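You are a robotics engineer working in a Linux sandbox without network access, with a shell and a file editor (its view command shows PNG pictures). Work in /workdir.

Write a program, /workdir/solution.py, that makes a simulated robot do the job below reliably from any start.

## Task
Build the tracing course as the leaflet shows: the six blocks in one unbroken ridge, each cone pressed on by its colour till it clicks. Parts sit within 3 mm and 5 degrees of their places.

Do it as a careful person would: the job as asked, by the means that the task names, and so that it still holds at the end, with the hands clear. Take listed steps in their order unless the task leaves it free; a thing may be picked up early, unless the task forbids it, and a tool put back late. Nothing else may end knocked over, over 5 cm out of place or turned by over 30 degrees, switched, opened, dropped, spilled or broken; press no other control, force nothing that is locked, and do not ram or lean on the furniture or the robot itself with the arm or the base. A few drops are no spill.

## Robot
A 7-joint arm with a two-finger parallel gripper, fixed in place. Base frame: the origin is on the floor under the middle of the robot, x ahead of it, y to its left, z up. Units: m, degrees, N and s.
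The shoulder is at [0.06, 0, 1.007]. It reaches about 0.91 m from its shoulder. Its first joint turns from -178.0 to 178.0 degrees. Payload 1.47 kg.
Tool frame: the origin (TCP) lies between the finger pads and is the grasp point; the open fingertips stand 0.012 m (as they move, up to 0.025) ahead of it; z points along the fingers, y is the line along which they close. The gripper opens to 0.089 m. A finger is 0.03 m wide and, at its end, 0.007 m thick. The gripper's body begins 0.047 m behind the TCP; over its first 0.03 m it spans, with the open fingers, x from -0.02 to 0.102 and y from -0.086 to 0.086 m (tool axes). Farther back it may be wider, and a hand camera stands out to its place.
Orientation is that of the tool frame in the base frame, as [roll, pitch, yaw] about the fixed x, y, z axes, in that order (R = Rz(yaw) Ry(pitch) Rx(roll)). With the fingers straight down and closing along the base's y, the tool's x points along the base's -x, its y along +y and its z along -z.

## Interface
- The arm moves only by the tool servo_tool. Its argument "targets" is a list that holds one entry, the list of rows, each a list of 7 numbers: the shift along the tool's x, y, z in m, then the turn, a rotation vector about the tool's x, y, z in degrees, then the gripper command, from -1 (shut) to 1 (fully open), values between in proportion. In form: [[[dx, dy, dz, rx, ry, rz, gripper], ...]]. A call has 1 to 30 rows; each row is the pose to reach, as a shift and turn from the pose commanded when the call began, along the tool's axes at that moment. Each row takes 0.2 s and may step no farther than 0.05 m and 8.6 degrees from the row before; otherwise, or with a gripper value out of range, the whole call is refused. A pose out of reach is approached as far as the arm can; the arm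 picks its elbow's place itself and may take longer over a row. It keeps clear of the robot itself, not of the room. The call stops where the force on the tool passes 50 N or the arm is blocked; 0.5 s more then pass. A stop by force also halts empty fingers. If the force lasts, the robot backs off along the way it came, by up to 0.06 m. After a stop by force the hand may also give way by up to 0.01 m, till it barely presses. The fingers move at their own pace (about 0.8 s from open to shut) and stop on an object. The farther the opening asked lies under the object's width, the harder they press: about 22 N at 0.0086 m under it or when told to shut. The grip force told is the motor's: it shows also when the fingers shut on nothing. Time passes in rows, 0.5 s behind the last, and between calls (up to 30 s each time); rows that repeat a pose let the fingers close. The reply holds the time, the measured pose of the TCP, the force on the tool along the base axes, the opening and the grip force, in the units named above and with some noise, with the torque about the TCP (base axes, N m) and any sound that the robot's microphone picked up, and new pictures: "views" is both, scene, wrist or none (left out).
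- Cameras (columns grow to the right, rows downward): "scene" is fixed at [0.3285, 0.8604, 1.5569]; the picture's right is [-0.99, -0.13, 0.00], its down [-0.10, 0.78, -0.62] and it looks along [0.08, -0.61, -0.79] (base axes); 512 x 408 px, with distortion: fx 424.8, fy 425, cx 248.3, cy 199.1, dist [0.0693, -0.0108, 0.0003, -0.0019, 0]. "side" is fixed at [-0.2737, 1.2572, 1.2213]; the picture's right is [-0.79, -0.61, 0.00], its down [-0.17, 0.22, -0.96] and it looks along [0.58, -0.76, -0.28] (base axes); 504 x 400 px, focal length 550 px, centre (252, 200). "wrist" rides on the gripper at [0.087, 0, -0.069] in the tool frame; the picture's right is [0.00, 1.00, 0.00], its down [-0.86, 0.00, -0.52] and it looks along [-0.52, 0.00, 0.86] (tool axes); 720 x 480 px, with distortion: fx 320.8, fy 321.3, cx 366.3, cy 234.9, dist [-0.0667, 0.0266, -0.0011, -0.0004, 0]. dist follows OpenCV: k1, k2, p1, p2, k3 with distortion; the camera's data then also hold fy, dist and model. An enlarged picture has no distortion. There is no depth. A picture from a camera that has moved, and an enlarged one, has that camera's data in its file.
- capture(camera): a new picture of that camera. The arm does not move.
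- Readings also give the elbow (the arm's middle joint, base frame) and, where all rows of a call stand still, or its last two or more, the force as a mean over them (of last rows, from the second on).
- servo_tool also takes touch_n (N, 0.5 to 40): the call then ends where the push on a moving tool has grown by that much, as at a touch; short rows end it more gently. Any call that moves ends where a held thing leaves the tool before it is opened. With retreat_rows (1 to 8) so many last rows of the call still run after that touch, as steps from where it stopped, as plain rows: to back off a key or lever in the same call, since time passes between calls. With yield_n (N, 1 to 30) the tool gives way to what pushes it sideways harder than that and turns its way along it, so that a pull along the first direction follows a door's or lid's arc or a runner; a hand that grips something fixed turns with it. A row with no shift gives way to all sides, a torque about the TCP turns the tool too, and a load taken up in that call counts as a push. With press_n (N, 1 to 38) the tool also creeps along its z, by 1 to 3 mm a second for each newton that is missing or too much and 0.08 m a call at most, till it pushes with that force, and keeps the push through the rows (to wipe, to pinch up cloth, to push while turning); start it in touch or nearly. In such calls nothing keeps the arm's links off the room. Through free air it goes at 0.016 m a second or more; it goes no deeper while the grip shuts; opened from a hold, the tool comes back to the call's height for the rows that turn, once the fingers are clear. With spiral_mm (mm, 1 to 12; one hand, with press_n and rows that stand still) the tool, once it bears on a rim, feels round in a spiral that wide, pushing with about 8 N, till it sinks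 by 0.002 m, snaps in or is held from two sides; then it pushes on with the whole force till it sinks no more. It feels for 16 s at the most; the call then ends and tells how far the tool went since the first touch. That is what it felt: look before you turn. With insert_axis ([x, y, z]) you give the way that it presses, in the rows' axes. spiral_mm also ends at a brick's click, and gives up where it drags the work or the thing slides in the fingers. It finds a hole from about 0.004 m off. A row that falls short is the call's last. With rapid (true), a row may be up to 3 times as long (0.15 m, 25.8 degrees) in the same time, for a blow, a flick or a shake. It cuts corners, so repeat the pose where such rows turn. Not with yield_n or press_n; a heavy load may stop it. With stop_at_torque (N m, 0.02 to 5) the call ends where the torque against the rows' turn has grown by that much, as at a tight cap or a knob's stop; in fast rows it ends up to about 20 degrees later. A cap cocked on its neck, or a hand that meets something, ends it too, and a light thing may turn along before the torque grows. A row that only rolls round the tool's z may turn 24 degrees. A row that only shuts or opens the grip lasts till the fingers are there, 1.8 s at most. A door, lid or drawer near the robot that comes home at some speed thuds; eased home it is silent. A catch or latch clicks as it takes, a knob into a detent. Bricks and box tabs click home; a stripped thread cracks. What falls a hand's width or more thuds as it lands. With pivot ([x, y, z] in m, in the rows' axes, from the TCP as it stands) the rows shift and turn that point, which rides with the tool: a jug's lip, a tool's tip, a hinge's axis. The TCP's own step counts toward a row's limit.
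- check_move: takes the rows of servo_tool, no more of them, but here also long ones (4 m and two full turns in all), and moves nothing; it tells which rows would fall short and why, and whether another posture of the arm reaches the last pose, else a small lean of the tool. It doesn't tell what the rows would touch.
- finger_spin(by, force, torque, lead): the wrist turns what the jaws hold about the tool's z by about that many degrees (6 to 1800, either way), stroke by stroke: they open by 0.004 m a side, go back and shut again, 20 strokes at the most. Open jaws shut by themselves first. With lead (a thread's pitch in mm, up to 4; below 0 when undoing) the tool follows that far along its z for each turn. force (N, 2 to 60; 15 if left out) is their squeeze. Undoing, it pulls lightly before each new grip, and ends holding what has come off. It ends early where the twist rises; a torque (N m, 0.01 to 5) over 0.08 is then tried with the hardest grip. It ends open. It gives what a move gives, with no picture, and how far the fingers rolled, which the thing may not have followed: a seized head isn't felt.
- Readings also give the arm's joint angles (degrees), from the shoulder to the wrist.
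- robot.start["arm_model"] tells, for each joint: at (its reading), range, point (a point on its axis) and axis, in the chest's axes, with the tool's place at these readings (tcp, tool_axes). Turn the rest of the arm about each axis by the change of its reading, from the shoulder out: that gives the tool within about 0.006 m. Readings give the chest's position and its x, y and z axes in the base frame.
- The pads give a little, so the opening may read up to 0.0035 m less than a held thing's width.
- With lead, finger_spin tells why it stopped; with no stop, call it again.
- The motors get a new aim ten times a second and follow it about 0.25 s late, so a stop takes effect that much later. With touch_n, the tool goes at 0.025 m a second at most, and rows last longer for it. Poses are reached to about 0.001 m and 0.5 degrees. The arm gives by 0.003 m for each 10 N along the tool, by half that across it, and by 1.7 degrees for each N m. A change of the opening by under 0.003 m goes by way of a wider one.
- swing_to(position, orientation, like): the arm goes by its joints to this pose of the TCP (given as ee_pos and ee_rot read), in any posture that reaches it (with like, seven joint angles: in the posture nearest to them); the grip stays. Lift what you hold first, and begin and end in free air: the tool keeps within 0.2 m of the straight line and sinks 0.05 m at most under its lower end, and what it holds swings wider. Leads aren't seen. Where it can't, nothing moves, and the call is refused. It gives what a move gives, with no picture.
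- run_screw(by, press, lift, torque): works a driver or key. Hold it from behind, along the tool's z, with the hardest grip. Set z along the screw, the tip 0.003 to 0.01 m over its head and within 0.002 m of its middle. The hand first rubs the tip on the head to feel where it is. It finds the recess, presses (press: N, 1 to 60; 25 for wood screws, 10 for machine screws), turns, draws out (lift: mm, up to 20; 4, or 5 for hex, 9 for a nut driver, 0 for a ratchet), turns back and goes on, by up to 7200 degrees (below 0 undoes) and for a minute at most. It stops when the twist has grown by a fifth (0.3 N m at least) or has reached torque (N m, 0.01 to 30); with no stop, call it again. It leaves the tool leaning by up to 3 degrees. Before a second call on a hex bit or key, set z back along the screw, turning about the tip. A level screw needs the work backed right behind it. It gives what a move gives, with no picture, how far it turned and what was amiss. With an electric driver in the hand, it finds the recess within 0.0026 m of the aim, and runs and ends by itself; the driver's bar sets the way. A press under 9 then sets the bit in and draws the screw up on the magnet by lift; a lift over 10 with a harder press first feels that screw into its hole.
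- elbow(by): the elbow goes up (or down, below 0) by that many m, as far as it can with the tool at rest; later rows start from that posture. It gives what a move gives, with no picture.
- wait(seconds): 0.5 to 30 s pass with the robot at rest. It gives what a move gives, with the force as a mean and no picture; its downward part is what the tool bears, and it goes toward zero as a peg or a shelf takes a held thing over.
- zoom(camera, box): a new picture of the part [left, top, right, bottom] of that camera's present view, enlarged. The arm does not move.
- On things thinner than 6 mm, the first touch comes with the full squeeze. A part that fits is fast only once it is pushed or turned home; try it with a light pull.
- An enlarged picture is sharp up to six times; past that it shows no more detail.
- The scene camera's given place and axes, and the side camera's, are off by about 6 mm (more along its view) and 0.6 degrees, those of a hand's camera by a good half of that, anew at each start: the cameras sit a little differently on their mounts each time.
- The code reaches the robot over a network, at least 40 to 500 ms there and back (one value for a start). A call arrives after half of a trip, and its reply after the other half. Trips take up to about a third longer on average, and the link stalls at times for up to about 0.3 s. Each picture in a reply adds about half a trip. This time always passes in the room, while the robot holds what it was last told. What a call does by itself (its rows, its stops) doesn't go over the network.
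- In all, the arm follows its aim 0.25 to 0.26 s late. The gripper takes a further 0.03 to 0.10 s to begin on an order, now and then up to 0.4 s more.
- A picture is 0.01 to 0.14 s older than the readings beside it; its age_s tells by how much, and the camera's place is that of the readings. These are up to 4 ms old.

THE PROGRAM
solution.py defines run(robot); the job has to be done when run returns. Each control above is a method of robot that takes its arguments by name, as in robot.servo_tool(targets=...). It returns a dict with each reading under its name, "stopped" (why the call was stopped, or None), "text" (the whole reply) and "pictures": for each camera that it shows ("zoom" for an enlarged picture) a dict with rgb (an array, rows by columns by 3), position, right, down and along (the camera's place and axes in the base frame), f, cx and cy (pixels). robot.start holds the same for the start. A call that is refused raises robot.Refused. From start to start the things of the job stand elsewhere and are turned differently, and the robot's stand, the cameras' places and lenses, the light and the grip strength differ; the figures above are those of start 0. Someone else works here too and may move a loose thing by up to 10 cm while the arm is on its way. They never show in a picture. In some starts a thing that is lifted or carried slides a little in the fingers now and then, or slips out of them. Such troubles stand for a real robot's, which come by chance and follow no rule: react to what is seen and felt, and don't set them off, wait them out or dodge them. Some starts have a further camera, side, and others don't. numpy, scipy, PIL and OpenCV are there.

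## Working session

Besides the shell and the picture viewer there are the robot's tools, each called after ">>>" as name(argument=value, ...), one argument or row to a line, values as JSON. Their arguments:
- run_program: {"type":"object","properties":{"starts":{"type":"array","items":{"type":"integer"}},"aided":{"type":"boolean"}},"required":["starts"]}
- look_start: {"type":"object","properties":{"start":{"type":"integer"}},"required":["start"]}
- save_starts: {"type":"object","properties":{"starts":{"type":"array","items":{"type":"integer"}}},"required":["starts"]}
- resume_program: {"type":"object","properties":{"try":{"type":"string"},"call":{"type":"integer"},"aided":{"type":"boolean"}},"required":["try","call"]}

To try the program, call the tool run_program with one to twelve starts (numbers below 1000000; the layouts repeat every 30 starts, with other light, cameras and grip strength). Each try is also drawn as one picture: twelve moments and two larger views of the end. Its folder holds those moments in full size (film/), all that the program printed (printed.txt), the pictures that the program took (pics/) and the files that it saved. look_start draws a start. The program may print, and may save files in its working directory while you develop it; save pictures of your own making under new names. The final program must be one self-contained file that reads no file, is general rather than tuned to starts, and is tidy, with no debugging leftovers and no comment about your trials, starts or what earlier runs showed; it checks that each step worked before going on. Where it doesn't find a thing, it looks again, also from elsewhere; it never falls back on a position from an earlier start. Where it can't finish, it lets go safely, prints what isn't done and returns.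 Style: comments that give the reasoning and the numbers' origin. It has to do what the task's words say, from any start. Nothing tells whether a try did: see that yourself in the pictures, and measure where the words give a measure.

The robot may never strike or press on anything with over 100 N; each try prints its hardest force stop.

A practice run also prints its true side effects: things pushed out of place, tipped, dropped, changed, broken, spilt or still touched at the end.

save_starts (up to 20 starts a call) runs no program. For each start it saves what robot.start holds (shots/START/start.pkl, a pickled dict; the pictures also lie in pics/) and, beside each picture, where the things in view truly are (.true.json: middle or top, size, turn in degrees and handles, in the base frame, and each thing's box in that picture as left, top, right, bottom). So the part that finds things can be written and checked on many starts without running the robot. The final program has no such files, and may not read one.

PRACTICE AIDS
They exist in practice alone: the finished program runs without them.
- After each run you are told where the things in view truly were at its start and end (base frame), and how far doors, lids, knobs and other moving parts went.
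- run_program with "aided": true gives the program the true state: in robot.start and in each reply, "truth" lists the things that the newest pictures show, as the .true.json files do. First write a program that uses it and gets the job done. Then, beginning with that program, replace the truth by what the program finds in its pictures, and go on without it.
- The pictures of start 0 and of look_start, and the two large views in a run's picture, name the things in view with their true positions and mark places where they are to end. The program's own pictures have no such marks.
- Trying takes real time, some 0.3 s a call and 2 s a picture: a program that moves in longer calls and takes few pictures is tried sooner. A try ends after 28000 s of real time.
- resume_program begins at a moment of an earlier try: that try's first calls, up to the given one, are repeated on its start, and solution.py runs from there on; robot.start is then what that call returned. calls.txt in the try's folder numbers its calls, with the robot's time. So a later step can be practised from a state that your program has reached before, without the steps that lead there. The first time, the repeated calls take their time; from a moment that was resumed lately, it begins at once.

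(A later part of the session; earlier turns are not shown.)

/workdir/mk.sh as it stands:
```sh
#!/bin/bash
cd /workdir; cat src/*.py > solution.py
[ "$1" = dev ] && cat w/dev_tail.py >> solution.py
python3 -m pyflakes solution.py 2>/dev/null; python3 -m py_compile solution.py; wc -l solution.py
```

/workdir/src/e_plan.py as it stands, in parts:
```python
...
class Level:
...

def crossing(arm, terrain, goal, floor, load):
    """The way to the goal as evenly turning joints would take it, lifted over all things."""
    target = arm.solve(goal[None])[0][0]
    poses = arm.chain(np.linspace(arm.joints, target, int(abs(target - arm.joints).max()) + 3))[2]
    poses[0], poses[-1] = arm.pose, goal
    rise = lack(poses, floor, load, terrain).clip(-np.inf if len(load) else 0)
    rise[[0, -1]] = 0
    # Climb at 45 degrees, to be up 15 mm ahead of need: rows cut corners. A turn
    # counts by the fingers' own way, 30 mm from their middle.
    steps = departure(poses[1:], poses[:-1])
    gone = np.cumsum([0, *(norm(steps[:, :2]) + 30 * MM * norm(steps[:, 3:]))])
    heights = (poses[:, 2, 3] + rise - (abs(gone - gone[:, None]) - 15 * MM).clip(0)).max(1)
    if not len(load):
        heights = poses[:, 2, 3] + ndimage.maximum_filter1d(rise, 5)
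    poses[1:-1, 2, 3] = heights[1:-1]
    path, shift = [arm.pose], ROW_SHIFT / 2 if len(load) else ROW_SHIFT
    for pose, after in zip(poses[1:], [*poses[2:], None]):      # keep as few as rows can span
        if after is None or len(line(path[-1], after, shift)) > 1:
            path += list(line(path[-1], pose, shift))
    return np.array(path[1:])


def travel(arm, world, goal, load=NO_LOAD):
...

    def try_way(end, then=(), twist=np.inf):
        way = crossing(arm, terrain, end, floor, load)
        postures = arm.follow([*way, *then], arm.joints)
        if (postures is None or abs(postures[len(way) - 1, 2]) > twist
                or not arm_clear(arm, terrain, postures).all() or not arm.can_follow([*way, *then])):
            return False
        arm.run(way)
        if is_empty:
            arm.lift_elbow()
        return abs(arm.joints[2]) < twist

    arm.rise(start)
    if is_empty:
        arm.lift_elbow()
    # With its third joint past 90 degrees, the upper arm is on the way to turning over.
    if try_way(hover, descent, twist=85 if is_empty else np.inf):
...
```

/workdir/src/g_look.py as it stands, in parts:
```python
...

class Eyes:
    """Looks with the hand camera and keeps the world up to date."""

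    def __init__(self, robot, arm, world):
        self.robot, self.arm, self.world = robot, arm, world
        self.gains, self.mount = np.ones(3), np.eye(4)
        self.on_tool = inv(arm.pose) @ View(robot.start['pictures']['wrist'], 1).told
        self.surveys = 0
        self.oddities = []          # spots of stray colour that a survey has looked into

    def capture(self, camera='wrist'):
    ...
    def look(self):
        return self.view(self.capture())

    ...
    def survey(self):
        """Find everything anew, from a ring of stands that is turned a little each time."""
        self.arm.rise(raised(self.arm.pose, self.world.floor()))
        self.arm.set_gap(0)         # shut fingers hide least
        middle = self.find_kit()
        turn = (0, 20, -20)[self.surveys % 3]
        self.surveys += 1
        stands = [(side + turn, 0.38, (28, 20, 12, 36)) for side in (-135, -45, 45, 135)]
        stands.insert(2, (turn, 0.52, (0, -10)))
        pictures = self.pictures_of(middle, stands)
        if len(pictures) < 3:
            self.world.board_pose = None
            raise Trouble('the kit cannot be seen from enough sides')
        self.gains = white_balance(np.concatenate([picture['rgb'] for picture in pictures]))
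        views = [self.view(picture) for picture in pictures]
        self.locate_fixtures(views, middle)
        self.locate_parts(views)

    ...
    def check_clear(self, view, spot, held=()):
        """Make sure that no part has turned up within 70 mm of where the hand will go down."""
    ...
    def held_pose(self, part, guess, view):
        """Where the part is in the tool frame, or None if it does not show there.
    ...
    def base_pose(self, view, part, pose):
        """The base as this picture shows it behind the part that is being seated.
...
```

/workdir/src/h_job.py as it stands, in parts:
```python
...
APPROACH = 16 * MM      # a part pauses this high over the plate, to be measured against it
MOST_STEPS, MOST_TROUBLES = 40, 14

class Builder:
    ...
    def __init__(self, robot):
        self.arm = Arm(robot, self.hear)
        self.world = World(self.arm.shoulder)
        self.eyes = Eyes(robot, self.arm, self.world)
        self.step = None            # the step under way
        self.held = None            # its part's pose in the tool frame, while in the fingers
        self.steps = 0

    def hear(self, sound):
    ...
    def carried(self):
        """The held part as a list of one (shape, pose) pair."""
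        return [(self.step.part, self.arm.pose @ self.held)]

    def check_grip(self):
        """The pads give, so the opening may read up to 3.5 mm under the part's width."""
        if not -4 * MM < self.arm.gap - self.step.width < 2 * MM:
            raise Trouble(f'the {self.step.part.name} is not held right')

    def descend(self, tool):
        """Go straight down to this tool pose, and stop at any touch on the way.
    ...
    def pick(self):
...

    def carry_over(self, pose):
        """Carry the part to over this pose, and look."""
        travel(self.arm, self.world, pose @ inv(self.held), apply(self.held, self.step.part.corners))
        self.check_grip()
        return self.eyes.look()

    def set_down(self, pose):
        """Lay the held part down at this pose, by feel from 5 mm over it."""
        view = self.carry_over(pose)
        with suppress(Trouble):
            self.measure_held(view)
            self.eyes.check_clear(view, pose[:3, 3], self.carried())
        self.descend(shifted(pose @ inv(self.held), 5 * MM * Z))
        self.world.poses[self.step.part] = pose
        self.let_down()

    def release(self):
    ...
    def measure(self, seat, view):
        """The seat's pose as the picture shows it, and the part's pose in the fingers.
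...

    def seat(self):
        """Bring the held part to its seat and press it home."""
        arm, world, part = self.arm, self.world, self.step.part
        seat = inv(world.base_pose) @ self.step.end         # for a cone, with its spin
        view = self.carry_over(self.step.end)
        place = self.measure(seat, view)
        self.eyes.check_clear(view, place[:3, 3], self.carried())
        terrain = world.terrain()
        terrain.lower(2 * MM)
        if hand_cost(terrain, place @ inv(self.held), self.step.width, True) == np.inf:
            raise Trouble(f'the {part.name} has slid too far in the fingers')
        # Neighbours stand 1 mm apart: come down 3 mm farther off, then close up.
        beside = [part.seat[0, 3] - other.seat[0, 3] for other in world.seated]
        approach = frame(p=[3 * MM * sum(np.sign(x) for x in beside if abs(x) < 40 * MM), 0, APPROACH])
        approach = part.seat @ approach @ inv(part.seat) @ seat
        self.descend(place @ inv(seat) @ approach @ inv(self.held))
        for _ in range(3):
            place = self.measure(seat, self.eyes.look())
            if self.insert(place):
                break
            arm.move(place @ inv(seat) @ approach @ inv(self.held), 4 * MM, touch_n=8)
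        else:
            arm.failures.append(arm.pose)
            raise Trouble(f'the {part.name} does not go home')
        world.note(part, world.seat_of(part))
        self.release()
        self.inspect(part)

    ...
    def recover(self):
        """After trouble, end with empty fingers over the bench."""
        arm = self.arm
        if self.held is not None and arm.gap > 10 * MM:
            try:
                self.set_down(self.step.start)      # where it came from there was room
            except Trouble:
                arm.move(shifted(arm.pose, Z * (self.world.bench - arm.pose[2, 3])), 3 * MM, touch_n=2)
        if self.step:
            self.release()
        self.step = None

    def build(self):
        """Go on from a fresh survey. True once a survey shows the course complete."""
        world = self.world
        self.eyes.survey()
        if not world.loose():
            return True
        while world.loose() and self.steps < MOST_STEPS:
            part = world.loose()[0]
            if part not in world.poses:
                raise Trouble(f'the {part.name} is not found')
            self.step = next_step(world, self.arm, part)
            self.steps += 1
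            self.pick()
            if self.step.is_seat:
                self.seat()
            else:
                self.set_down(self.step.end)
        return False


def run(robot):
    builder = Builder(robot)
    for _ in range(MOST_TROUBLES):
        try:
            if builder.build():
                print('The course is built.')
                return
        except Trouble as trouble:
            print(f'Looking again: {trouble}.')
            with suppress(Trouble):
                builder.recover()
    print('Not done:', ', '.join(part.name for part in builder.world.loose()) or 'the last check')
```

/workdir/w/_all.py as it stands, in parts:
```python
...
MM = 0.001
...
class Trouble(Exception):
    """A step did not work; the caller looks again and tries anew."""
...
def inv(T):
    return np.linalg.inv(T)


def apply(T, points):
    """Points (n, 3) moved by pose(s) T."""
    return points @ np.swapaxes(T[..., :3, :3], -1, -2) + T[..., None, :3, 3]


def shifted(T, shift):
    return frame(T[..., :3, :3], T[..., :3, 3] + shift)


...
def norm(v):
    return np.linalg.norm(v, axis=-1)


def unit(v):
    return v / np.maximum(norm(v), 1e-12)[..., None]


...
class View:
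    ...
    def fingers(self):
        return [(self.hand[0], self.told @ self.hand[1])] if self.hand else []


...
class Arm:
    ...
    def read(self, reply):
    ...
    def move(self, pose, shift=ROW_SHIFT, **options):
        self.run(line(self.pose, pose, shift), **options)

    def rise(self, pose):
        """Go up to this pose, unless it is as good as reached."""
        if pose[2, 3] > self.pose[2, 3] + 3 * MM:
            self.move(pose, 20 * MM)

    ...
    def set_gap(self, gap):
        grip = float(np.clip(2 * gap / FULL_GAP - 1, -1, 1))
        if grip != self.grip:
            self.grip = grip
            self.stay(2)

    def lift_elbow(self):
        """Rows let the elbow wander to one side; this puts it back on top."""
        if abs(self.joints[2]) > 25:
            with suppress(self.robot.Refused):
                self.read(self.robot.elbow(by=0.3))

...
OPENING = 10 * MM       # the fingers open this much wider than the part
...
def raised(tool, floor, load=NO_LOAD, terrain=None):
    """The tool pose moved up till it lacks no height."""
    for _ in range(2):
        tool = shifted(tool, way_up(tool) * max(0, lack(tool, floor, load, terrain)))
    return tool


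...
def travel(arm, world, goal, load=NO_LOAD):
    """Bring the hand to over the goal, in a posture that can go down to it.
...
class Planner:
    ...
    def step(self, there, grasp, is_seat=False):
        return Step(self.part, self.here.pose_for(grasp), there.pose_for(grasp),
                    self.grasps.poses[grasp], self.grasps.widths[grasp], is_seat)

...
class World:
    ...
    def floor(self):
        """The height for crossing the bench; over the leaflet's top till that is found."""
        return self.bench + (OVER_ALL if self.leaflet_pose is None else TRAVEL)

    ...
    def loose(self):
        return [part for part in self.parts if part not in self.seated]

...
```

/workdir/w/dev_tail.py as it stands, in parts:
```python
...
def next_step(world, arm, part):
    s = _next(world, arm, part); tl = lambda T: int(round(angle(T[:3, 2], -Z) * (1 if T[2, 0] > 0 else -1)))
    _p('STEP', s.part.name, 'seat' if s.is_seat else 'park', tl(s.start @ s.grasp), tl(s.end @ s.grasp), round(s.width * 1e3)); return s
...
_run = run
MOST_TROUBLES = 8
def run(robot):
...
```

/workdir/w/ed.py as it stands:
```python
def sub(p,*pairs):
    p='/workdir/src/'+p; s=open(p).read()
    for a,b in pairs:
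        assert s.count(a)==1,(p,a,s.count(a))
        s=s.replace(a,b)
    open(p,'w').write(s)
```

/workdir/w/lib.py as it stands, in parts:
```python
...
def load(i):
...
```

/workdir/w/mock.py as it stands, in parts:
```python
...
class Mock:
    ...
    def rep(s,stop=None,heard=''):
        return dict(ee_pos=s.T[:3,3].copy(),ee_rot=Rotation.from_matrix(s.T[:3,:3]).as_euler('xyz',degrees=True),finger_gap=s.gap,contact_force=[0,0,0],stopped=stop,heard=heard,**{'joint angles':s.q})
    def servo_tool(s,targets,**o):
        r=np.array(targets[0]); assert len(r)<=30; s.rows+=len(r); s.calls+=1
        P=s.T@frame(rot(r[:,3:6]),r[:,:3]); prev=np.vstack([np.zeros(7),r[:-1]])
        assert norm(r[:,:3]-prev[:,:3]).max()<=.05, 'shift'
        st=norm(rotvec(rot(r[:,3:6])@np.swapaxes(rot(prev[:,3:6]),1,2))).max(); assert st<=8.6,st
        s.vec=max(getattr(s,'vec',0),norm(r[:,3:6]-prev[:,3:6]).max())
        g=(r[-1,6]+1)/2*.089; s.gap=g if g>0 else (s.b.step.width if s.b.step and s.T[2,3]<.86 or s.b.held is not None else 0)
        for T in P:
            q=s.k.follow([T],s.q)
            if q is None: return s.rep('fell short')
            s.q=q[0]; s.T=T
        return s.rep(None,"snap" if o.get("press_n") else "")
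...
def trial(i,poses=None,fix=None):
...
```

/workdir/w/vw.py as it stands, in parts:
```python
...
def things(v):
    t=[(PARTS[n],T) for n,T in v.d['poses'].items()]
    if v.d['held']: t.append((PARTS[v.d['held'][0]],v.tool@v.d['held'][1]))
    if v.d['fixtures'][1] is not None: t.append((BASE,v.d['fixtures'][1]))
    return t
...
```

```bash
cd /workdir/w && export OMP_NUM_THREADS=1 OPENBLAS_NUM_THREADS=1; python3 - <<'E'
s=open('/workdir/src/h_job.py').read()
a=s.index("    def carry_over("); b=s.index("    def seat(self)")
s=s[:a]+'''    def look_at_held(self):
        """Take a picture, and find the part in the fingers."""
        self.check_grip()
        view = self.eyes.look()
        held = self.eyes.held_pose(self.step.part, self.held, view)
        if held is None:
            self.held = shifted(self.held, 20 * MM * Z)     # it may hang from the tips
            raise Trouble(f'the {self.step.part.name} does not show in the fingers')
        self.held = held
        return view

    def carry_over(self, pose):
        """Carry the part to over this pose, and see that there is room for it."""
        travel(self.arm, self.world, pose @ inv(self.held), apply(self.held, self.step.part.corners))
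        view = self.look_at_held()
        self.eyes.check_clear(view, pose[:3, 3], self.carried())
        return view

    def set_down(self, pose):
        """Lay the held part down at this pose, by feel from 5 mm over it."""
        self.carry_over(pose)
        self.descend(shifted(pose @ inv(self.held), 5 * MM * Z))
        self.world.poses[self.step.part] = pose
        self.let_down()

    def let_down(self):
        """Lower the held part till it touches, and let go."""
        pose = self.arm.pose
        self.arm.move(shifted(pose, Z * (self.world.bench - pose[2, 3])), MM, touch_n=2)
        self.release()

    def release(self):
        self.held = None
        self.arm.set_gap(self.step.width + OPENING)
        self.arm.rise(raised(self.arm.pose, self.world.floor()))

'''+s[b:]
open('/workdir/src/h_job.py','w').write(s)
from ed import sub
sub('h_job.py',("""        \"\"\"Bring the held part to its seat and press it home.\"\"\"
""","""        \"\"\"Bring the held part to its seat and press it home.

        Part and base are found in one picture, so the camera's own error drops out.
        \"\"\"
"""),
("""        view = self.carry_over(self.step.end)
        place = self.measure(seat, view)
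        self.eyes.check_clear(view, place[:3, 3], self.carried())
""","""        view = self.carry_over(self.step.end)
        place = self.eyes.base_pose(view, *self.carried()) @ seat
"""),
("""            place = self.measure(seat, self.eyes.look())
""","""            view = self.look_at_held()
            place = self.eyes.base_pose(view, *self.carried()) @ seat
"""),
("""        \"\"\"The held part as a list of one (shape, pose) pair.\"\"\"
        return [(self.step.part, self.arm.pose @ self.held)]
""","""        \"\"\"The held part and its pose.\"\"\"
        return self.step.part, self.arm.pose @ self.held
"""),
("self.eyes.check_clear(view, pose[:3, 3], self.carried())","self.eyes.check_clear(view, pose[:3, 3], [self.carried()])"),
("""                arm.move(shifted(arm.pose, Z * (self.world.bench - arm.pose[2, 3])), 3 * MM, touch_n=2)
""","""                self.let_down()
"""),
("""        \"\"\"Go on from a fresh survey. True once a survey shows the course complete.\"\"\"
        world = self.world
        self.eyes.survey()
        if not world.loose():
            return True
        while world.loose() and self.steps < MOST_STEPS:
            part = world.loose()[0]
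            if part not in world.poses:
                raise Trouble(f'the {part.name} is not found')
            self.step = next_step(world, self.arm, part)
            self.steps += 1
            self.pick()
            if self.step.is_seat:
                self.seat()
            else:
                self.set_down(self.step.end)
        return False
""","""        \"\"\"Go on from a fresh survey. True once a survey shows no more to be done.\"\"\"
        world = self.world
        self.eyes.survey()
        # An unseen part could be anywhere in the way. Only after surveys from every
        # turn of the ring does it count as lost.
        missing = [part for part in world.parts if part not in world.poses]
        self.vain_surveys = self.vain_surveys + 1 if missing else 0
        if 0 < self.vain_surveys <= len(RING_TURNS):
            raise Trouble(f'the {missing[0].name} is not found')
        steps_before = self.steps
        for part in world.loose():
            while part not in missing and part not in world.seated and self.steps < MOST_STEPS:
                self.step = next_step(world, self.arm, part)
                self.steps += 1
                self.pick()
                if self.step.is_seat:
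                    self.seat()
                else:
                    self.set_down(self.step.end)
        return self.steps == steps_before
"""),
("""        self.steps = 0
""","""        self.steps = self.vain_surveys = 0
"""),
("""    for _ in range(MOST_TROUBLES):
        try:
            if builder.build():
                print('The course is built.')
                return
        except Trouble as trouble:
            print(f'Looking again: {trouble}.')
            with suppress(Trouble):
                builder.recover()
    print('Not done:', ', '.join(part.name for part in builder.world.loose()) or 'the last check')
""","""    for _ in range(MOST_ROUNDS):
        try:
            if builder.build():
                break
        except Trouble as trouble:
            print(f'Looking again: {trouble}.')
            with suppress(Trouble):
                builder.recover()
    left = [part.name for part in builder.world.loose()]
    print(f'Not in place: {", ".join(left)}.' if left else 'The course is built.')
"""),
("MOST_STEPS, MOST_TROUBLES = 40, 14","MOST_STEPS, MOST_ROUNDS = 40, 16"))
sub('g_look.py',("turn = (0, 20, -20)[self.surveys % 3]","turn = RING_TURNS[self.surveys % len(RING_TURNS)]"),
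("\n\nclass Eyes:","RING_TURNS = 0, 20, -20         # by which the ring of stands is turned, survey by survey\n\n\nclass Eyes:"))
E
sed -i 's/^MOST_TROUBLES = 8/MOST_ROUNDS = 8/' dev_tail.py; sed -n 1,14p ../src/g_look.py
python3 - <<'E'
s=open('/workdir/w/mock.py').read()
s=s.replace("""        for T in P:
""","""        if o.get('touch_n')==2: P=P[:5]
        for T in P:
""").replace("""        return s.rep(None,"snap\"""","""        if o.get('touch_n')==2: return s.rep('touch')
        return s.rep(None,"snap\"""")
open('/workdir/w/mock.py','w').write(s)
E
cat > t28.py <<'E'
from mock import *
import lib
C=lib.crossing
def crossing(arm,terrain,goal,floor,load):
    w=C(arm,terrain,goal,floor,load)
    if len(load):
        W=arm.robot.b.world; front=-W.leaflet_pose[:3,1]; ax=W.board_pose[:3,1]; front=ax*np.sign(ax@front)
        p=apply(np.array([arm.pose,*w]),load.mean(0)[None])[:,0]; f=(p-W.board_pose[:3,3])@front-.195
        d=p[-1,:2]-p[0,:2]; n=unit(np.array([-d[1],d[0]])); off=abs((p[:,:2]-p[0,:2])@n).max()
        if f.max()>max(f[0],f[-1])+.008 and f.max()>-.05 or off>.06: print('   ',arm.robot.b.step.part.name,'edge',(f[[0,f.argmax(),-1]]*1e3).round(),'off line %.0f'%(off*1e3),'len %.0f path %.0f'%(norm(d)*1e3,norm(np.diff(p[:,:2],axis=0)).sum()*1e3))
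    return w
lib.crossing=crossing
for i in map(int,sys.argv[1:]): trial(i)
E
(timeout 570 python3 t28.py 0 1 3 4 5 6 8 9 11 12 > o1 2>&1 & timeout 570 python3 t28.py 15 16 17 19 21 23 24 25 26 27 > o2 2>&1; wait); cat o1 o2 | sed -e 's/ swings.*//' | cut -c1-100
```

```text
# ---------------------------------------------------------------- looking

SURE, PLAUSIBLE = 0.3, 0.05     # scores of judge(); wrong shapes and places score under 0
FAINT = -0.3                    # the base's rim can vanish in shade; a wrong place scores -0.8
RING_TURNS = 0, 20, -20         # by which the ring of stands is turned, survey by survey


class Eyes:
    """Looks with the hand camera and keeps the world up to date."""

    def __init__(self, robot, arm, world):
        self.robot, self.arm, self.world = robot, arm, world
    step block edge [-121. -121. -150.] off line 62 len 214 path 256
    green cone edge [-337. -109. -109.] off line 61 len 482 path 503
0 OK [5] step~(-9,30) step(60,-30) [5]
1 OK [5] step~(10,10,X) step~(-40,50,X) [5]
3 OK [5] green~(0,0) green(70,-20) [5]
4 OK [5] ramp~(-20,70,X) step~(-40,50,X) hollow(-23,0) [5]
5 OK [5] ramp~(-30,60,X) green~(30,30) green(70,-19) [5]
    step block edge [-297. -239. -295.] off line 82 len 7 path 309
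6 OK [5] ramp~(-30,60,X) step~(0,0,X) step~(-40,50,X) [5]
8 OK [5] wave~(10,10,X) wave~(60,-30,X) [5]
    peak block edge [   7.    7. -209.] off line 74 len 250 path 294
9 OK [5] peak(60,-30) [5]
    ramp block edge [ -41.  -41. -280.] off line 62 len 453 path 475
    hollow block edge [-82. -66. -85.] off line 74 len 5 path 228
11 OK [5] hollow~(0,0,X) hollow~(-30,60,X) green(10,13) [5]
12 OK [5] step(20,20) green(20,20) [5]
15 OK [5] ramp(-30,-30) arch(-30,-30) step(-20,-20) hollow~(-30,60,X) green(30,30) [5]
16 OK [5] ramp~(-30,60) <<the arm finds no way there>> [5] ramp~(-20,70) step~(0,0) step~(50,-40) ho
17 OK [5] hollow~(-40,50,X) [5]
19 OK [5] red~(50,-40) [5]
    step block edge [-102. -102. -105.] off line 115 len 3 path 252
21 OK [5] step~(-20,-20) step~(50,-40) green(20,19) [5]
    ramp block edge [-287. -185. -213.] off line 63 len 185 path 236
    green cone edge [-182. -182. -221.] off line 63 len 450 path 473
23 OK [5] ramp~(-20,-20,X) ramp(70,-19,X) hollow~(50,-40,X) [5]
    hollow block edge [-295. -207. -295.] off line 88 len 4 path 230
24 OK [5] hollow~(37,-40) hollow~(-40,50) green(20,21) [5]
25 OK [5] wave~(0,0,X) wave~(60,-30,X) green~(60,30,X) green~(0,0) green(70,-20) [5]
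    red cone edge [ -15.    3. -161.] off line 104 len 195 path 319
26 OK [5] step~(-9,30) step(70,-21) hollow~(0,0) hollow(70,-21) green~(0,0) green(70,-19) red(60,-31
    ramp block edge [-86.  -5. -85.] off line 80 len 205 path 358
27 OK [5] ramp~(-30,60,X) [5]
```

```bash
cd /workdir/w && export OMP_NUM_THREADS=1 OPENBLAS_NUM_THREADS=1; python3 - <<'E'
from ed import sub
sub('e_plan.py',('''def crossing(arm, terrain, goal, floor, load):
    """The way to the goal as evenly turning joints would take it, lifted over all things."""
''','''def crossing(arm, terrain, goal, floor, load, straight):
    """The way to the goal as evenly turning joints would take it, lifted over all things.

    If straight, the load keeps to a line as seen from above, and so stays over the bench.
    """
'''),
("""    poses[0], poses[-1] = arm.pose, goal
""","""    poses[0], poses[-1] = arm.pose, goal
    if straight:
        middles = apply(poses, load)[..., :2].mean(1)
        poses[:, :2, 3] += np.linspace(middles[0], middles[-1], len(poses)) - middles
"""),
("""    def try_way(end, then=(), twist=np.inf):
        way = crossing(arm, terrain, end, floor, load)
""","""    def try_way(end, then=(), twist=np.inf, straight=False):
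        way = crossing(arm, terrain, end, floor, load, straight)
"""),
("""        arm.lift_elbow()
    # With its third joint past 90 degrees, the upper arm is on the way to turning over.
    if try_way(hover, descent, twist=85 if is_empty else np.inf):
        return
""","""        arm.lift_elbow()
        # With its third joint past 90 degrees, the upper arm is on the way to turning over.
        if try_way(hover, descent, twist=85):
            return
    elif try_way(hover, descent, straight=True) or try_way(hover, descent):
        return
"""))
E
sed -i 's/def crossing(arm,terrain,goal,floor,load):/def crossing(arm,terrain,goal,floor,load,st):/; s/w=C(arm,terrain,goal,floor,load)/w=C(arm,terrain,goal,floor,load,st)/; s/if f.max()>max(f\[0\],f\[-1\])+.008 and f.max()>-.05 or off>.06:/if not st:/' t28.py
(timeout 570 python3 t28.py 0 1 3 4 5 6 8 9 11 12 > o1 2>&1 & timeout 570 python3 t28.py 15 16 17 19 21 23 24 25 26 27 > o2 2>&1; wait); cat o1 o2 | sed -e 's/ OK.* swings/ OK swings/; s/ rows.*//' | cut -c1-100
```

```text
0 OK swings 0 loaded 0 lifts 5
1 OK swings 0 loaded 0 lifts 10
3 OK swings 0 loaded 0 lifts 4
4 OK swings 0 loaded 0 lifts 4
5 OK swings 0 loaded 0 lifts 15
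6 OK swings 0 loaded 0 lifts 3
8 OK swings 0 loaded 0 lifts 5
9 OK swings 0 loaded 0 lifts 9
11 OK swings 0 loaded 0 lifts 12
12 OK swings 0 loaded 0 lifts 10
15 OK swings 0 loaded 0 lifts 7
16 OK swings 2 loaded 0 lifts 8
17 OK swings 0 loaded 0 lifts 2
19 OK swings 0 loaded 0 lifts 15
21 OK swings 2 loaded 0 lifts 6
23 OK swings 0 loaded 0 lifts 4
24 OK swings 0 loaded 0 lifts 6
25 OK swings 0 loaded 0 lifts 8
26 OK swings 0 loaded 0 lifts 5
27 OK swings 0 loaded 0 lifts 6
```

```bash
cd /workdir && ./mk.sh dev
```

```text
2033 solution.py
```

>>> run_program(
  starts=[49,40,43,44,47,48,50,57,58,59,46],
  aided=true,
)

```text
start 49: the program ran to its end; ended at 428 s after 219 calls; force stops 0; side effects: none; picture: runs/021_start49/film.png
truly, at the start (base frame, m): course base middle [0.535, 0.403, 0.762], turned 90.0 degrees; ramp block middle [0.454, 0.179, 0.769], turned -38.0 degrees; arch block middle [0.603, 0.348, 0.775], turned -81.0 degrees; step block middle [0.419, 0.395, 0.777], turned -79.0 degrees; hollow block middle [0.538, 0.088, 0.765], turned -25.0 degrees; peak block middle [0.371, 0.321, 0.781], turned -67.0 degrees; wave block middle [0.63, 0.212, 0.769], turned -68.0 degrees; start cone middle [0.608, 0.426, 0.774], turned -89.0 degrees; finish cone middle [0.315, 0.252, 0.749], turned -99.0 degrees; course kit board middle [0.499, 0.304, 0.746], turned -89.0 degrees; course leaflet middle [0.778, 0.363, 0.873], turned -91.0 degrees
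truly, at the end (base frame, m): course base middle [0.535, 0.402, 0.762], turned 90.0 degrees; ramp block middle [0.535, 0.315, 0.781], turned 90.0 degrees; arch block middle [0.535, 0.35, 0.786], turned 90.0 degrees; step block middle [0.535, 0.385, 0.788], turned 90.0 degrees; hollow block middle [0.536, 0.42, 0.788], turned 90.0 degrees; peak block middle [0.535, 0.455, 0.791], turned 90.0 degrees; wave block middle [0.536, 0.49, 0.779], turned 90.0 degrees; start cone middle [0.535, 0.28, 0.786], turned 19.0 degrees; finish cone middle [0.536, 0.526, 0.783], turned -47.0 degrees; course kit board middle [0.499, 0.304, 0.746], turned -89.0 degrees
The course is built.
t 427.7 cpu 64 steps 9

start 40: the program ran to its end; ended at 424 s after 206 calls; force stops 0; side effects: none; picture: runs/021_start40/film.png
truly, at the start (base frame, m): course base middle [0.306, -0.349, 0.761], turned 161.0 degrees; ramp block middle [0.262, -0.21, 0.757], turned -14.0 degrees; arch block middle [0.521, -0.442, 0.775], turned -169.0 degrees; step block middle [0.618, -0.216, 0.777], turned -81.0 degrees; hollow block middle [0.341, -0.497, 0.777], turned -143.0 degrees; peak block middle [0.488, -0.299, 0.781], turned -61.0 degrees; wave block middle [0.423, -0.473, 0.769], turned -77.0 degrees; start cone middle [0.54, -0.48, 0.774], turned 34.0 degrees; finish cone middle [0.38, -0.178, 0.762], turned -29.0 degrees; course kit board middle [0.473, -0.339, 0.746], turned -177.0 degrees; course leaflet middle [0.488, -0.634, 0.873], turned 179.0 degrees; green t-shirt middle [-0.093, -0.54, 0.765]
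truly, at the end (base frame, m): course base middle [0.304, -0.349, 0.761], turned 162.0 degrees; ramp block middle [0.385, -0.377, 0.785], turned 162.0 degrees; arch block middle [0.352, -0.366, 0.788], turned 162.0 degrees; step block middle [0.319, -0.355, 0.788], turned 162.0 degrees; hollow block middle [0.286, -0.344, 0.785], turned 161.0 degrees; peak block middle [0.252, -0.333, 0.787], turned 162.0 degrees; wave block middle [0.219, -0.322, 0.772], turned 162.0 degrees; start cone middle [0.419, -0.388, 0.792], turned 11.0 degrees; finish cone middle [0.186, -0.311, 0.775], turned 48.0 degrees; course kit board middle [0.473, -0.34, 0.746], turned -177.0 degrees; course leaflet middle [0.488, -0.634, 0.873], turned 179.0 degrees
The course is built.
t 423.5 cpu 66 steps 8

start 43: the program ran to its end; ended at 437 s after 199 calls; force stops 0; side effects: none; picture: runs/021_start43/film.png
truly, at the start (base frame, m): course base middle [0.432, -0.355, 0.763], turned 179.0 degrees; ramp block middle [0.265, -0.181, 0.757], turned -159.0 degrees; arch block middle [0.471, -0.461, 0.775], turned -173.0 degrees; step block middle [0.532, -0.213, 0.777], turned 180.0 degrees; hollow block middle [0.299, -0.485, 0.777], turned 19.0 degrees; peak block middle [0.462, -0.205, 0.781], turned -89.0 degrees; wave block middle [0.36, -0.457, 0.769], turned -147.0 degrees; start cone middle [0.528, -0.504, 0.774], turned 77.0 degrees; finish cone middle [0.432, -0.179, 0.762], turned -8.0 degrees; course kit board middle [0.432, -0.355, 0.746], turned 179.0 degrees
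truly, at the end (base frame, m): course base middle [0.432, -0.355, 0.763], turned 179.0 degrees; ramp block middle [0.519, -0.358, 0.781], turned 179.0 degrees; arch block middle [0.484, -0.357, 0.787], turned 179.0 degrees; step block middle [0.449, -0.356, 0.789], turned 178.0 degrees; hollow block middle [0.414, -0.355, 0.789], turned 179.0 degrees; peak block middle [0.379, -0.354, 0.793], turned 179.0 degrees; wave block middle [0.344, -0.354, 0.781], turned 179.0 degrees; start cone middle [0.555, -0.358, 0.786], turned 122.0 degrees; finish cone middle [0.309, -0.352, 0.786], turned 88.0 degrees; course kit board middle [0.432, -0.355, 0.746], turned 179.0 degrees; course leaflet middle [0.556, -0.671, 0.873], turned -176.0 degrees
The course is built.
t 436.3 cpu 65 steps 8

start 44: the program ran to its end; ended at 378 s after 206 calls; force stops 0; side effects: none; picture: runs/021_start44/film.png
truly, at the start (base frame, m): course base middle [0.317, -0.329, 0.762], turned -18.0 degrees; ramp block middle [0.264, -0.212, 0.769], turned 50.0 degrees; arch block middle [0.417, -0.452, 0.775], turned -176.0 degrees; step block middle [0.568, -0.386, 0.765], turned -160.0 degrees; hollow block middle [0.216, -0.44, 0.777], turned -90.0 degrees; peak block middle [0.526, -0.228, 0.781], turned 133.0 degrees; wave block middle [0.316, -0.492, 0.769], turned 41.0 degrees; start cone middle [0.53, -0.441, 0.774], turned 87.0 degrees; finish cone middle [0.375, -0.195, 0.774], turned -58.0 degrees; course kit board middle [0.383, -0.345, 0.746], turned 176.0 degrees; green t-shirt middle [-0.143, -0.54, 0.765]
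truly, at the end (base frame, m): course base middle [0.316, -0.328, 0.762], turned -18.0 degrees; ramp block middle [0.233, -0.3, 0.779], turned -18.0 degrees; arch block middle [0.266, -0.311, 0.785], turned -18.0 degrees; step block middle [0.299, -0.322, 0.788], turned -18.0 degrees; hollow block middle [0.333, -0.333, 0.788], turned -18.0 degrees; peak block middle [0.366, -0.344, 0.792], turned -18.0 degrees; wave block middle [0.399, -0.355, 0.78], turned -18.0 degrees; start cone middle [0.199, -0.29, 0.784], turned -74.0 degrees; finish cone middle [0.433, -0.367, 0.786], turned 159.0 degrees; course kit board middle [0.383, -0.345, 0.746], turned 176.0 degrees
The course is built.
t 377.9 cpu 64 steps 8

start 47: the program ran to its end; ended at 523 s after 260 calls; force stops 0; side effects: none; picture: runs/021_start47/film.png
truly, at the start (base frame, m): course base middle [0.403, -0.327, 0.762], turned 1.0 degrees; ramp block middle [0.171, -0.229, 0.769], turned 127.0 degrees; arch block middle [0.368, -0.457, 0.775], turned -173.0 degrees; step block middle [0.477, -0.258, 0.777], turned -92.0 degrees; hollow block middle [0.114, -0.54, 0.751], turned 138.0 degrees; peak block middle [0.386, -0.248, 0.781], turned -59.0 degrees; wave block middle [0.232, -0.416, 0.769], turned -115.0 degrees; start cone middle [0.448, -0.438, 0.774], turned -107.0 degrees; finish cone middle [0.274, -0.206, 0.774], turned -98.0 degrees; course kit board middle [0.327, -0.351, 0.746], turned 179.0 degrees
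truly, at the end (base frame, m): course base middle [0.404, -0.326, 0.762], turned 2.0 degrees; ramp block middle [0.317, -0.329, 0.781], turned 2.0 degrees; arch block middle [0.351, -0.328, 0.786], turned 2.0 degrees; step block middle [0.386, -0.327, 0.788], turned 2.0 degrees; hollow block middle [0.421, -0.326, 0.788], turned 1.0 degrees; peak block middle [0.456, -0.324, 0.791], turned 1.0 degrees; wave block middle [0.492, -0.323, 0.779], turned 2.0 degrees; start cone middle [0.281, -0.33, 0.786], turned 118.0 degrees; finish cone middle [0.527, -0.322, 0.784], turned -53.0 degrees; course kit board middle [0.327, -0.351, 0.746], turned 179.0 degrees
Looking again: the arm finds no way there.
The course is built.
t 523.1 cpu 91 steps 10

start 48: the program ran to its end; ended at 412 s after 195 calls; force stops 0; side effects: none; picture: runs/021_start48/film.png
truly, at the start (base frame, m): course base middle [0.35, -0.336, 0.763], turned 179.0 degrees; ramp block middle [0.089, -0.309, 0.757], turned -25.0 degrees; arch block middle [0.39, -0.442, 0.775], turned -173.0 degrees; step block middle [0.489, -0.267, 0.777], turned 148.0 degrees; hollow block middle [0.191, -0.485, 0.777], turned -46.0 degrees; peak block middle [0.384, -0.203, 0.781], turned 162.0 degrees; wave block middle [0.342, -0.471, 0.769], turned -78.0 degrees; start cone middle [0.47, -0.395, 0.774], turned 104.0 degrees; finish cone middle [0.28, -0.196, 0.774], turned -168.0 degrees; course kit board middle [0.35, -0.336, 0.746], turned 179.0 degrees; course leaflet middle [0.386, -0.639, 0.873], turned 178.0 degrees
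truly, at the end (base frame, m): course base middle [0.35, -0.336, 0.763], turned 179.0 degrees; ramp block middle [0.438, -0.337, 0.781], turned 179.0 degrees; arch block middle [0.402, -0.337, 0.787], turned 179.0 degrees; step block middle [0.368, -0.337, 0.789], turned 179.0 degrees; hollow block middle [0.333, -0.337, 0.789], turned 179.0 degrees; peak block middle [0.298, -0.336, 0.793], turned 179.0 degrees; wave block middle [0.262, -0.336, 0.781], turned 179.0 degrees; start cone middle [0.473, -0.338, 0.786], turned 180.0 degrees; finish cone middle [0.227, -0.335, 0.786], turned -101.0 degrees; course kit board middle [0.35, -0.336, 0.746], turned 179.0 degrees; course leaflet middle [0.386, -0.639, 0.873], turned 178.0 degrees
The course is built.
t 411.3 cpu 66 steps 8

start 50: the program ran to its end; ended at 405 s after 203 calls; force stops 0; side effects: none; picture: runs/021_start50/film.png
truly, at the start (base frame, m): course base middle [0.446, 0.304, 0.763], turned 79.0 degrees; ramp block middle [0.314, 0.244, 0.769], turned 149.0 degrees; arch block middle [0.555, 0.392, 0.775], turned -82.0 degrees; step block middle [0.356, 0.539, 0.765], turned -11.0 degrees; hollow block middle [0.603, 0.261, 0.777], turned -156.0 degrees; peak block middle [0.296, 0.433, 0.781], turned -74.0 degrees; wave block middle [0.593, 0.34, 0.769], turned 56.0 degrees; start cone middle [0.514, 0.561, 0.762], turned -104.0 degrees; finish cone middle [0.307, 0.309, 0.774], turned -150.0 degrees; green t-shirt middle [0.64, -0.193, 0.765]
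truly, at the end (base frame, m): course base middle [0.445, 0.302, 0.763], turned 79.0 degrees; ramp block middle [0.429, 0.216, 0.781], turned 79.0 degrees; arch block middle [0.435, 0.251, 0.787], turned 79.0 degrees; step block middle [0.442, 0.285, 0.789], turned 79.0 degrees; hollow block middle [0.449, 0.319, 0.789], turned 78.0 degrees; peak block middle [0.456, 0.353, 0.793], turned 79.0 degrees; wave block middle [0.463, 0.388, 0.781], turned 79.0 degrees; start cone middle [0.422, 0.182, 0.786], turned 112.0 degrees; finish cone middle [0.469, 0.423, 0.786], turned 12.0 degrees; course kit board middle [0.45, 0.35, 0.746], turned -90.0 degrees
The course is built.
t 404.6 cpu 63 steps 8

start 57: the program did not end by itself; ended at 406 s after 189 calls; force stops 0; side effects: none; picture: runs/021_start57/film.png
truly, at the start (base frame, m): course base middle [0.464, 0.29, 0.763], turned -93.0 degrees; ramp block middle [0.344, 0.109, 0.751], turned -179.0 degrees; arch block middle [0.571, 0.326, 0.775], turned -85.0 degrees; step block middle [0.364, 0.456, 0.777], turned 86.0 degrees; hollow block middle [0.572, 0.132, 0.777], turned -72.0 degrees; peak block middle [0.379, 0.4, 0.781], turned -1.0 degrees; wave block middle [0.581, 0.206, 0.769], turned -99.0 degrees; start cone middle [0.517, 0.497, 0.762], turned -132.0 degrees; finish cone middle [0.316, 0.21, 0.774], turned 129.0 degrees; course kit board middle [0.464, 0.29, 0.746], turned -93.0 degrees; course leaflet middle [0.761, 0.298, 0.873], turned -91.0 degrees
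truly, at the end (base frame, m): course base middle [0.463, 0.289, 0.763], turned -93.0 degrees; ramp block middle [0.468, 0.376, 0.781], turned -93.0 degrees; arch block middle [0.466, 0.341, 0.787], turned -93.0 degrees; step block middle [0.464, 0.306, 0.789], turned -93.0 degrees; hollow block middle [0.462, 0.271, 0.789], turned -93.0 degrees; peak block middle [0.46, 0.236, 0.793], turned -93.0 degrees; wave block middle [0.459, 0.201, 0.781], turned -93.0 degrees; start cone middle [0.47, 0.411, 0.786], turned -105.0 degrees; finish cone middle [0.316, 0.21, 0.774], turned 129.0 degrees; course kit board middle [0.464, 0.29, 0.746], turned -93.0 degrees; yellow plug middle [0.527, 0.677, 0.746], turned -11.0 degrees; yellow plug middle [0.562, 0.677, 0.746], turned -42.0 degrees; course leaflet middle [0.761, 0.298, 0.873], turned -91.0 degrees; red plug middle [0.597, 0.677, 0.746], turned -84.0 degrees; red plug middle [0.632, 0.677, 0.746], turned -4.0 degrees; white plug middle [0.667, 0.677, 0.746], turned -64.0 degrees

start 58: the program ran to its end; ended at 450 s after 243 calls; force stops 0; side effects: none; picture: runs/021_start58/film.png
truly, at the start (base frame, m): course base middle [0.45, 0.381, 0.762], turned -95.0 degrees; ramp block middle [0.292, 0.326, 0.769], turned -28.0 degrees; arch block middle [0.537, 0.502, 0.775], turned -79.0 degrees; step block middle [0.356, 0.663, 0.765], turned 87.0 degrees; hollow block middle [0.57, 0.365, 0.777], turned -43.0 degrees; peak block middle [0.292, 0.51, 0.781], turned -152.0 degrees; wave block middle [0.618, 0.461, 0.751], turned -55.0 degrees; start cone middle [0.444, 0.633, 0.762], turned 138.0 degrees; finish cone middle [0.317, 0.417, 0.774], turned 141.0 degrees; course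 kit board middle [0.434, 0.456, 0.746], turned -87.0 degrees
truly, at the end (base frame, m): course base middle [0.45, 0.381, 0.762], turned -95.0 degrees; ramp block middle [0.458, 0.468, 0.781], turned -95.0 degrees; arch block middle [0.455, 0.433, 0.786], turned -95.0 degrees; step block middle [0.452, 0.398, 0.788], turned -95.0 degrees; hollow block middle [0.449, 0.363, 0.788], turned -95.0 degrees; peak block middle [0.445, 0.329, 0.791], turned -95.0 degrees; wave block middle [0.442, 0.294, 0.779], turned -95.0 degrees; start cone middle [0.461, 0.503, 0.786], turned 138.0 degrees; finish cone middle [0.439, 0.258, 0.784], turned -162.0 degrees; course kit board middle [0.434, 0.456, 0.746], turned -87.0 degrees; course leaflet middle [0.766, 0.542, 0.873], turned -79.0 degrees
The course is built.
t 449.8 cpu 75 steps 10

start 59: the program ran to its end; ended at 394 s after 218 calls; force stops 0; side effects: none; picture: runs/021_start59/film.png
truly, at the start (base frame, m): course base middle [0.455, 0.427, 0.763], turned -90.0 degrees; ramp block middle [0.312, 0.293, 0.769], turned -151.0 degrees; arch block middle [0.56, 0.468, 0.775], turned -82.0 degrees; step block middle [0.329, 0.643, 0.765], turned 147.0 degrees; hollow block middle [0.475, 0.241, 0.765], turned 70.0 degrees; peak block middle [0.398, 0.469, 0.781], turned -86.0 degrees; wave block middle [0.583, 0.378, 0.769], turned -163.0 degrees; start cone middle [0.492, 0.591, 0.774], turned 92.0 degrees; finish cone middle [0.276, 0.404, 0.749], turned 73.0 degrees
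truly, at the end (base frame, m): course base middle [0.455, 0.427, 0.763], turned -90.0 degrees; ramp block middle [0.456, 0.515, 0.781], turned -90.0 degrees; arch block middle [0.455, 0.48, 0.787], turned -90.0 degrees; step block middle [0.456, 0.445, 0.789], turned -90.0 degrees; hollow block middle [0.455, 0.41, 0.789], turned -89.0 degrees; peak block middle [0.455, 0.375, 0.793], turned -90.0 degrees; wave block middle [0.454, 0.339, 0.781], turned -90.0 degrees; start cone middle [0.456, 0.55, 0.786], turned 87.0 degrees; finish cone middle [0.455, 0.304, 0.786], turned -56.0 degrees; course kit board middle [0.455, 0.427, 0.746], turned -90.0 degrees; course leaflet middle [0.749, 0.503, 0.873], turned -94.0 degrees
The course is built.
t 393.4 cpu 66 steps 8

start 46: the program ran to its end; ended at 871 s after 448 calls; force stops 0; side effects: none; picture: runs/021_start46/film.png
truly, at the start (base frame, m): course base middle [0.464, 0.382, 0.763], turned -92.0 degrees; ramp block middle [0.276, 0.195, 0.757], turned 14.0 degrees; arch block middle [0.559, 0.39, 0.775], turned -80.0 degrees; step block middle [0.358, 0.545, 0.757], turned -112.0 degrees; hollow block middle [0.567, 0.159, 0.751], turned -84.0 degrees; peak block middle [0.392, 0.385, 0.781], turned 92.0 degrees; wave block middle [0.589, 0.313, 0.769], turned -118.0 degrees; start cone middle [0.598, 0.534, 0.762], turned -137.0 degrees; finish cone middle [0.378, 0.265, 0.774], turned 72.0 degrees; course kit board middle [0.455, 0.344, 0.746], turned -88.0 degrees
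truly, at the end (base frame, m): course base middle [0.464, 0.383, 0.763], turned -92.0 degrees; ramp block middle [0.467, 0.47, 0.781], turned -92.0 degrees; arch block middle [0.466, 0.435, 0.787], turned -92.0 degrees; step block middle [0.465, 0.4, 0.789], turned -92.0 degrees; hollow block middle [0.464, 0.365, 0.789], turned -92.0 degrees; peak block middle [0.463, 0.33, 0.793], turned -92.0 degrees; wave block middle [0.462, 0.295, 0.781], turned -92.0 degrees; start cone middle [0.468, 0.506, 0.786], turned -116.0 degrees; finish cone middle [0.46, 0.26, 0.786], turned 75.0 degrees; course kit board middle [0.456, 0.344, 0.746], turned -88.0 degrees; course leaflet middle [0.766, 0.411, 0.873], turned -82.0 degrees
Looking again: the arm finds no way there.
Looking again: stopped in row 20: the held thing left the tool; the commanded pose is now the measured one.
Looking again: the green cone does not go home.
The course is built.
t 871.1 cpu 186 steps 16
```

```bash
cd /workdir/runs/021_start57; ls -la . | head -20; cat printed.txt; tail -5 calls.txt; tail -8 log.txt | cut -c1-200; free -m; dmesg 2>/dev/null | tail -5; cd ..; ls -ld --time-style=full-iso 021_*/film.png | awk '{print $7,$9}' | sort; df -h /workdir | tail -1
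```

```text
total 1508
drwxr-xr-x  4 agent agent    4096 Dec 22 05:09 .
drwxr-xr-x 78 agent agent    4096 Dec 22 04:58 ..
-rw-r--r--  1 agent agent    4060 Jan  1  1970 calls.txt
drwxr-xr-x  2 agent agent    4096 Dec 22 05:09 film
-rw-r--r--  1 agent agent 1389797 Jan  1  1970 film.png
-rw-r--r--  1 agent agent   26147 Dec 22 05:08 log.txt
drwxr-xr-x  2 agent agent    4096 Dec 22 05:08 pics
-rw-r--r--  1 agent agent       0 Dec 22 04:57 printed.txt
-rw-r--r--  1 agent agent   97262 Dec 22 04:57 solution.py
185 397.2 s capture
186 402.1 s servo_tool
187 403.5 s servo_tool
188 405.4 s servo_tool
189 405.6 s capture
 402.1    insert True rel [-0.4  0.3 -1. ] [0.2 0.1 0.1]
 403.5 #187 servo 2  [470.5 413.2 797.7] F [ 0.   0.2 -0.7] gap 0.0287 q [ 22  37  27  98 -19  51 -30] L 0 0 miss [-0.3 -0.2  0.9] 0.0  
 405.4 #188 servo 5  [472.1 413.7 866.1] F [ 0.9  0.  -0.3] gap 0.0287 q [ 21  32  29  95 -16  59 -32] L 69 0 miss [-0.2  0.6 -0.8] 0.0  
 405.4    view 37
 405.4    judge base 2 0.76
 405.4    base [0.4 1.6 0.1] [0.4 0.1 0. ]
 405.4    judge green cone 1 0.60
 405.4    confirm green cone moved [-0.2  0.   0.1] [-0.3  0.1  0.1] err [ 0.4 -0.8  0.8] tilt 0/0
               total        used        free      shared  buff/cache   available
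Mem:            3984         345        3479          13         385        3639
Swap:              0           0           0
00:00:00.000000000 021_start40/film.png
00:00:00.000000000 021_start43/film.png
00:00:00.000000000 021_start44/film.png
00:00:00.000000000 021_start46/film.png
00:00:00.000000000 021_start47/film.png
00:00:00.000000000 021_start48/film.png
00:00:00.000000000 021_start49/film.png
00:00:00.000000000 021_start50/film.png
00:00:00.000000000 021_start57/film.png
00:00:00.000000000 021_start58/film.png
00:00:00.000000000 021_start59/film.png
/dev/vda        252G  4.8G   77G   6% /
```

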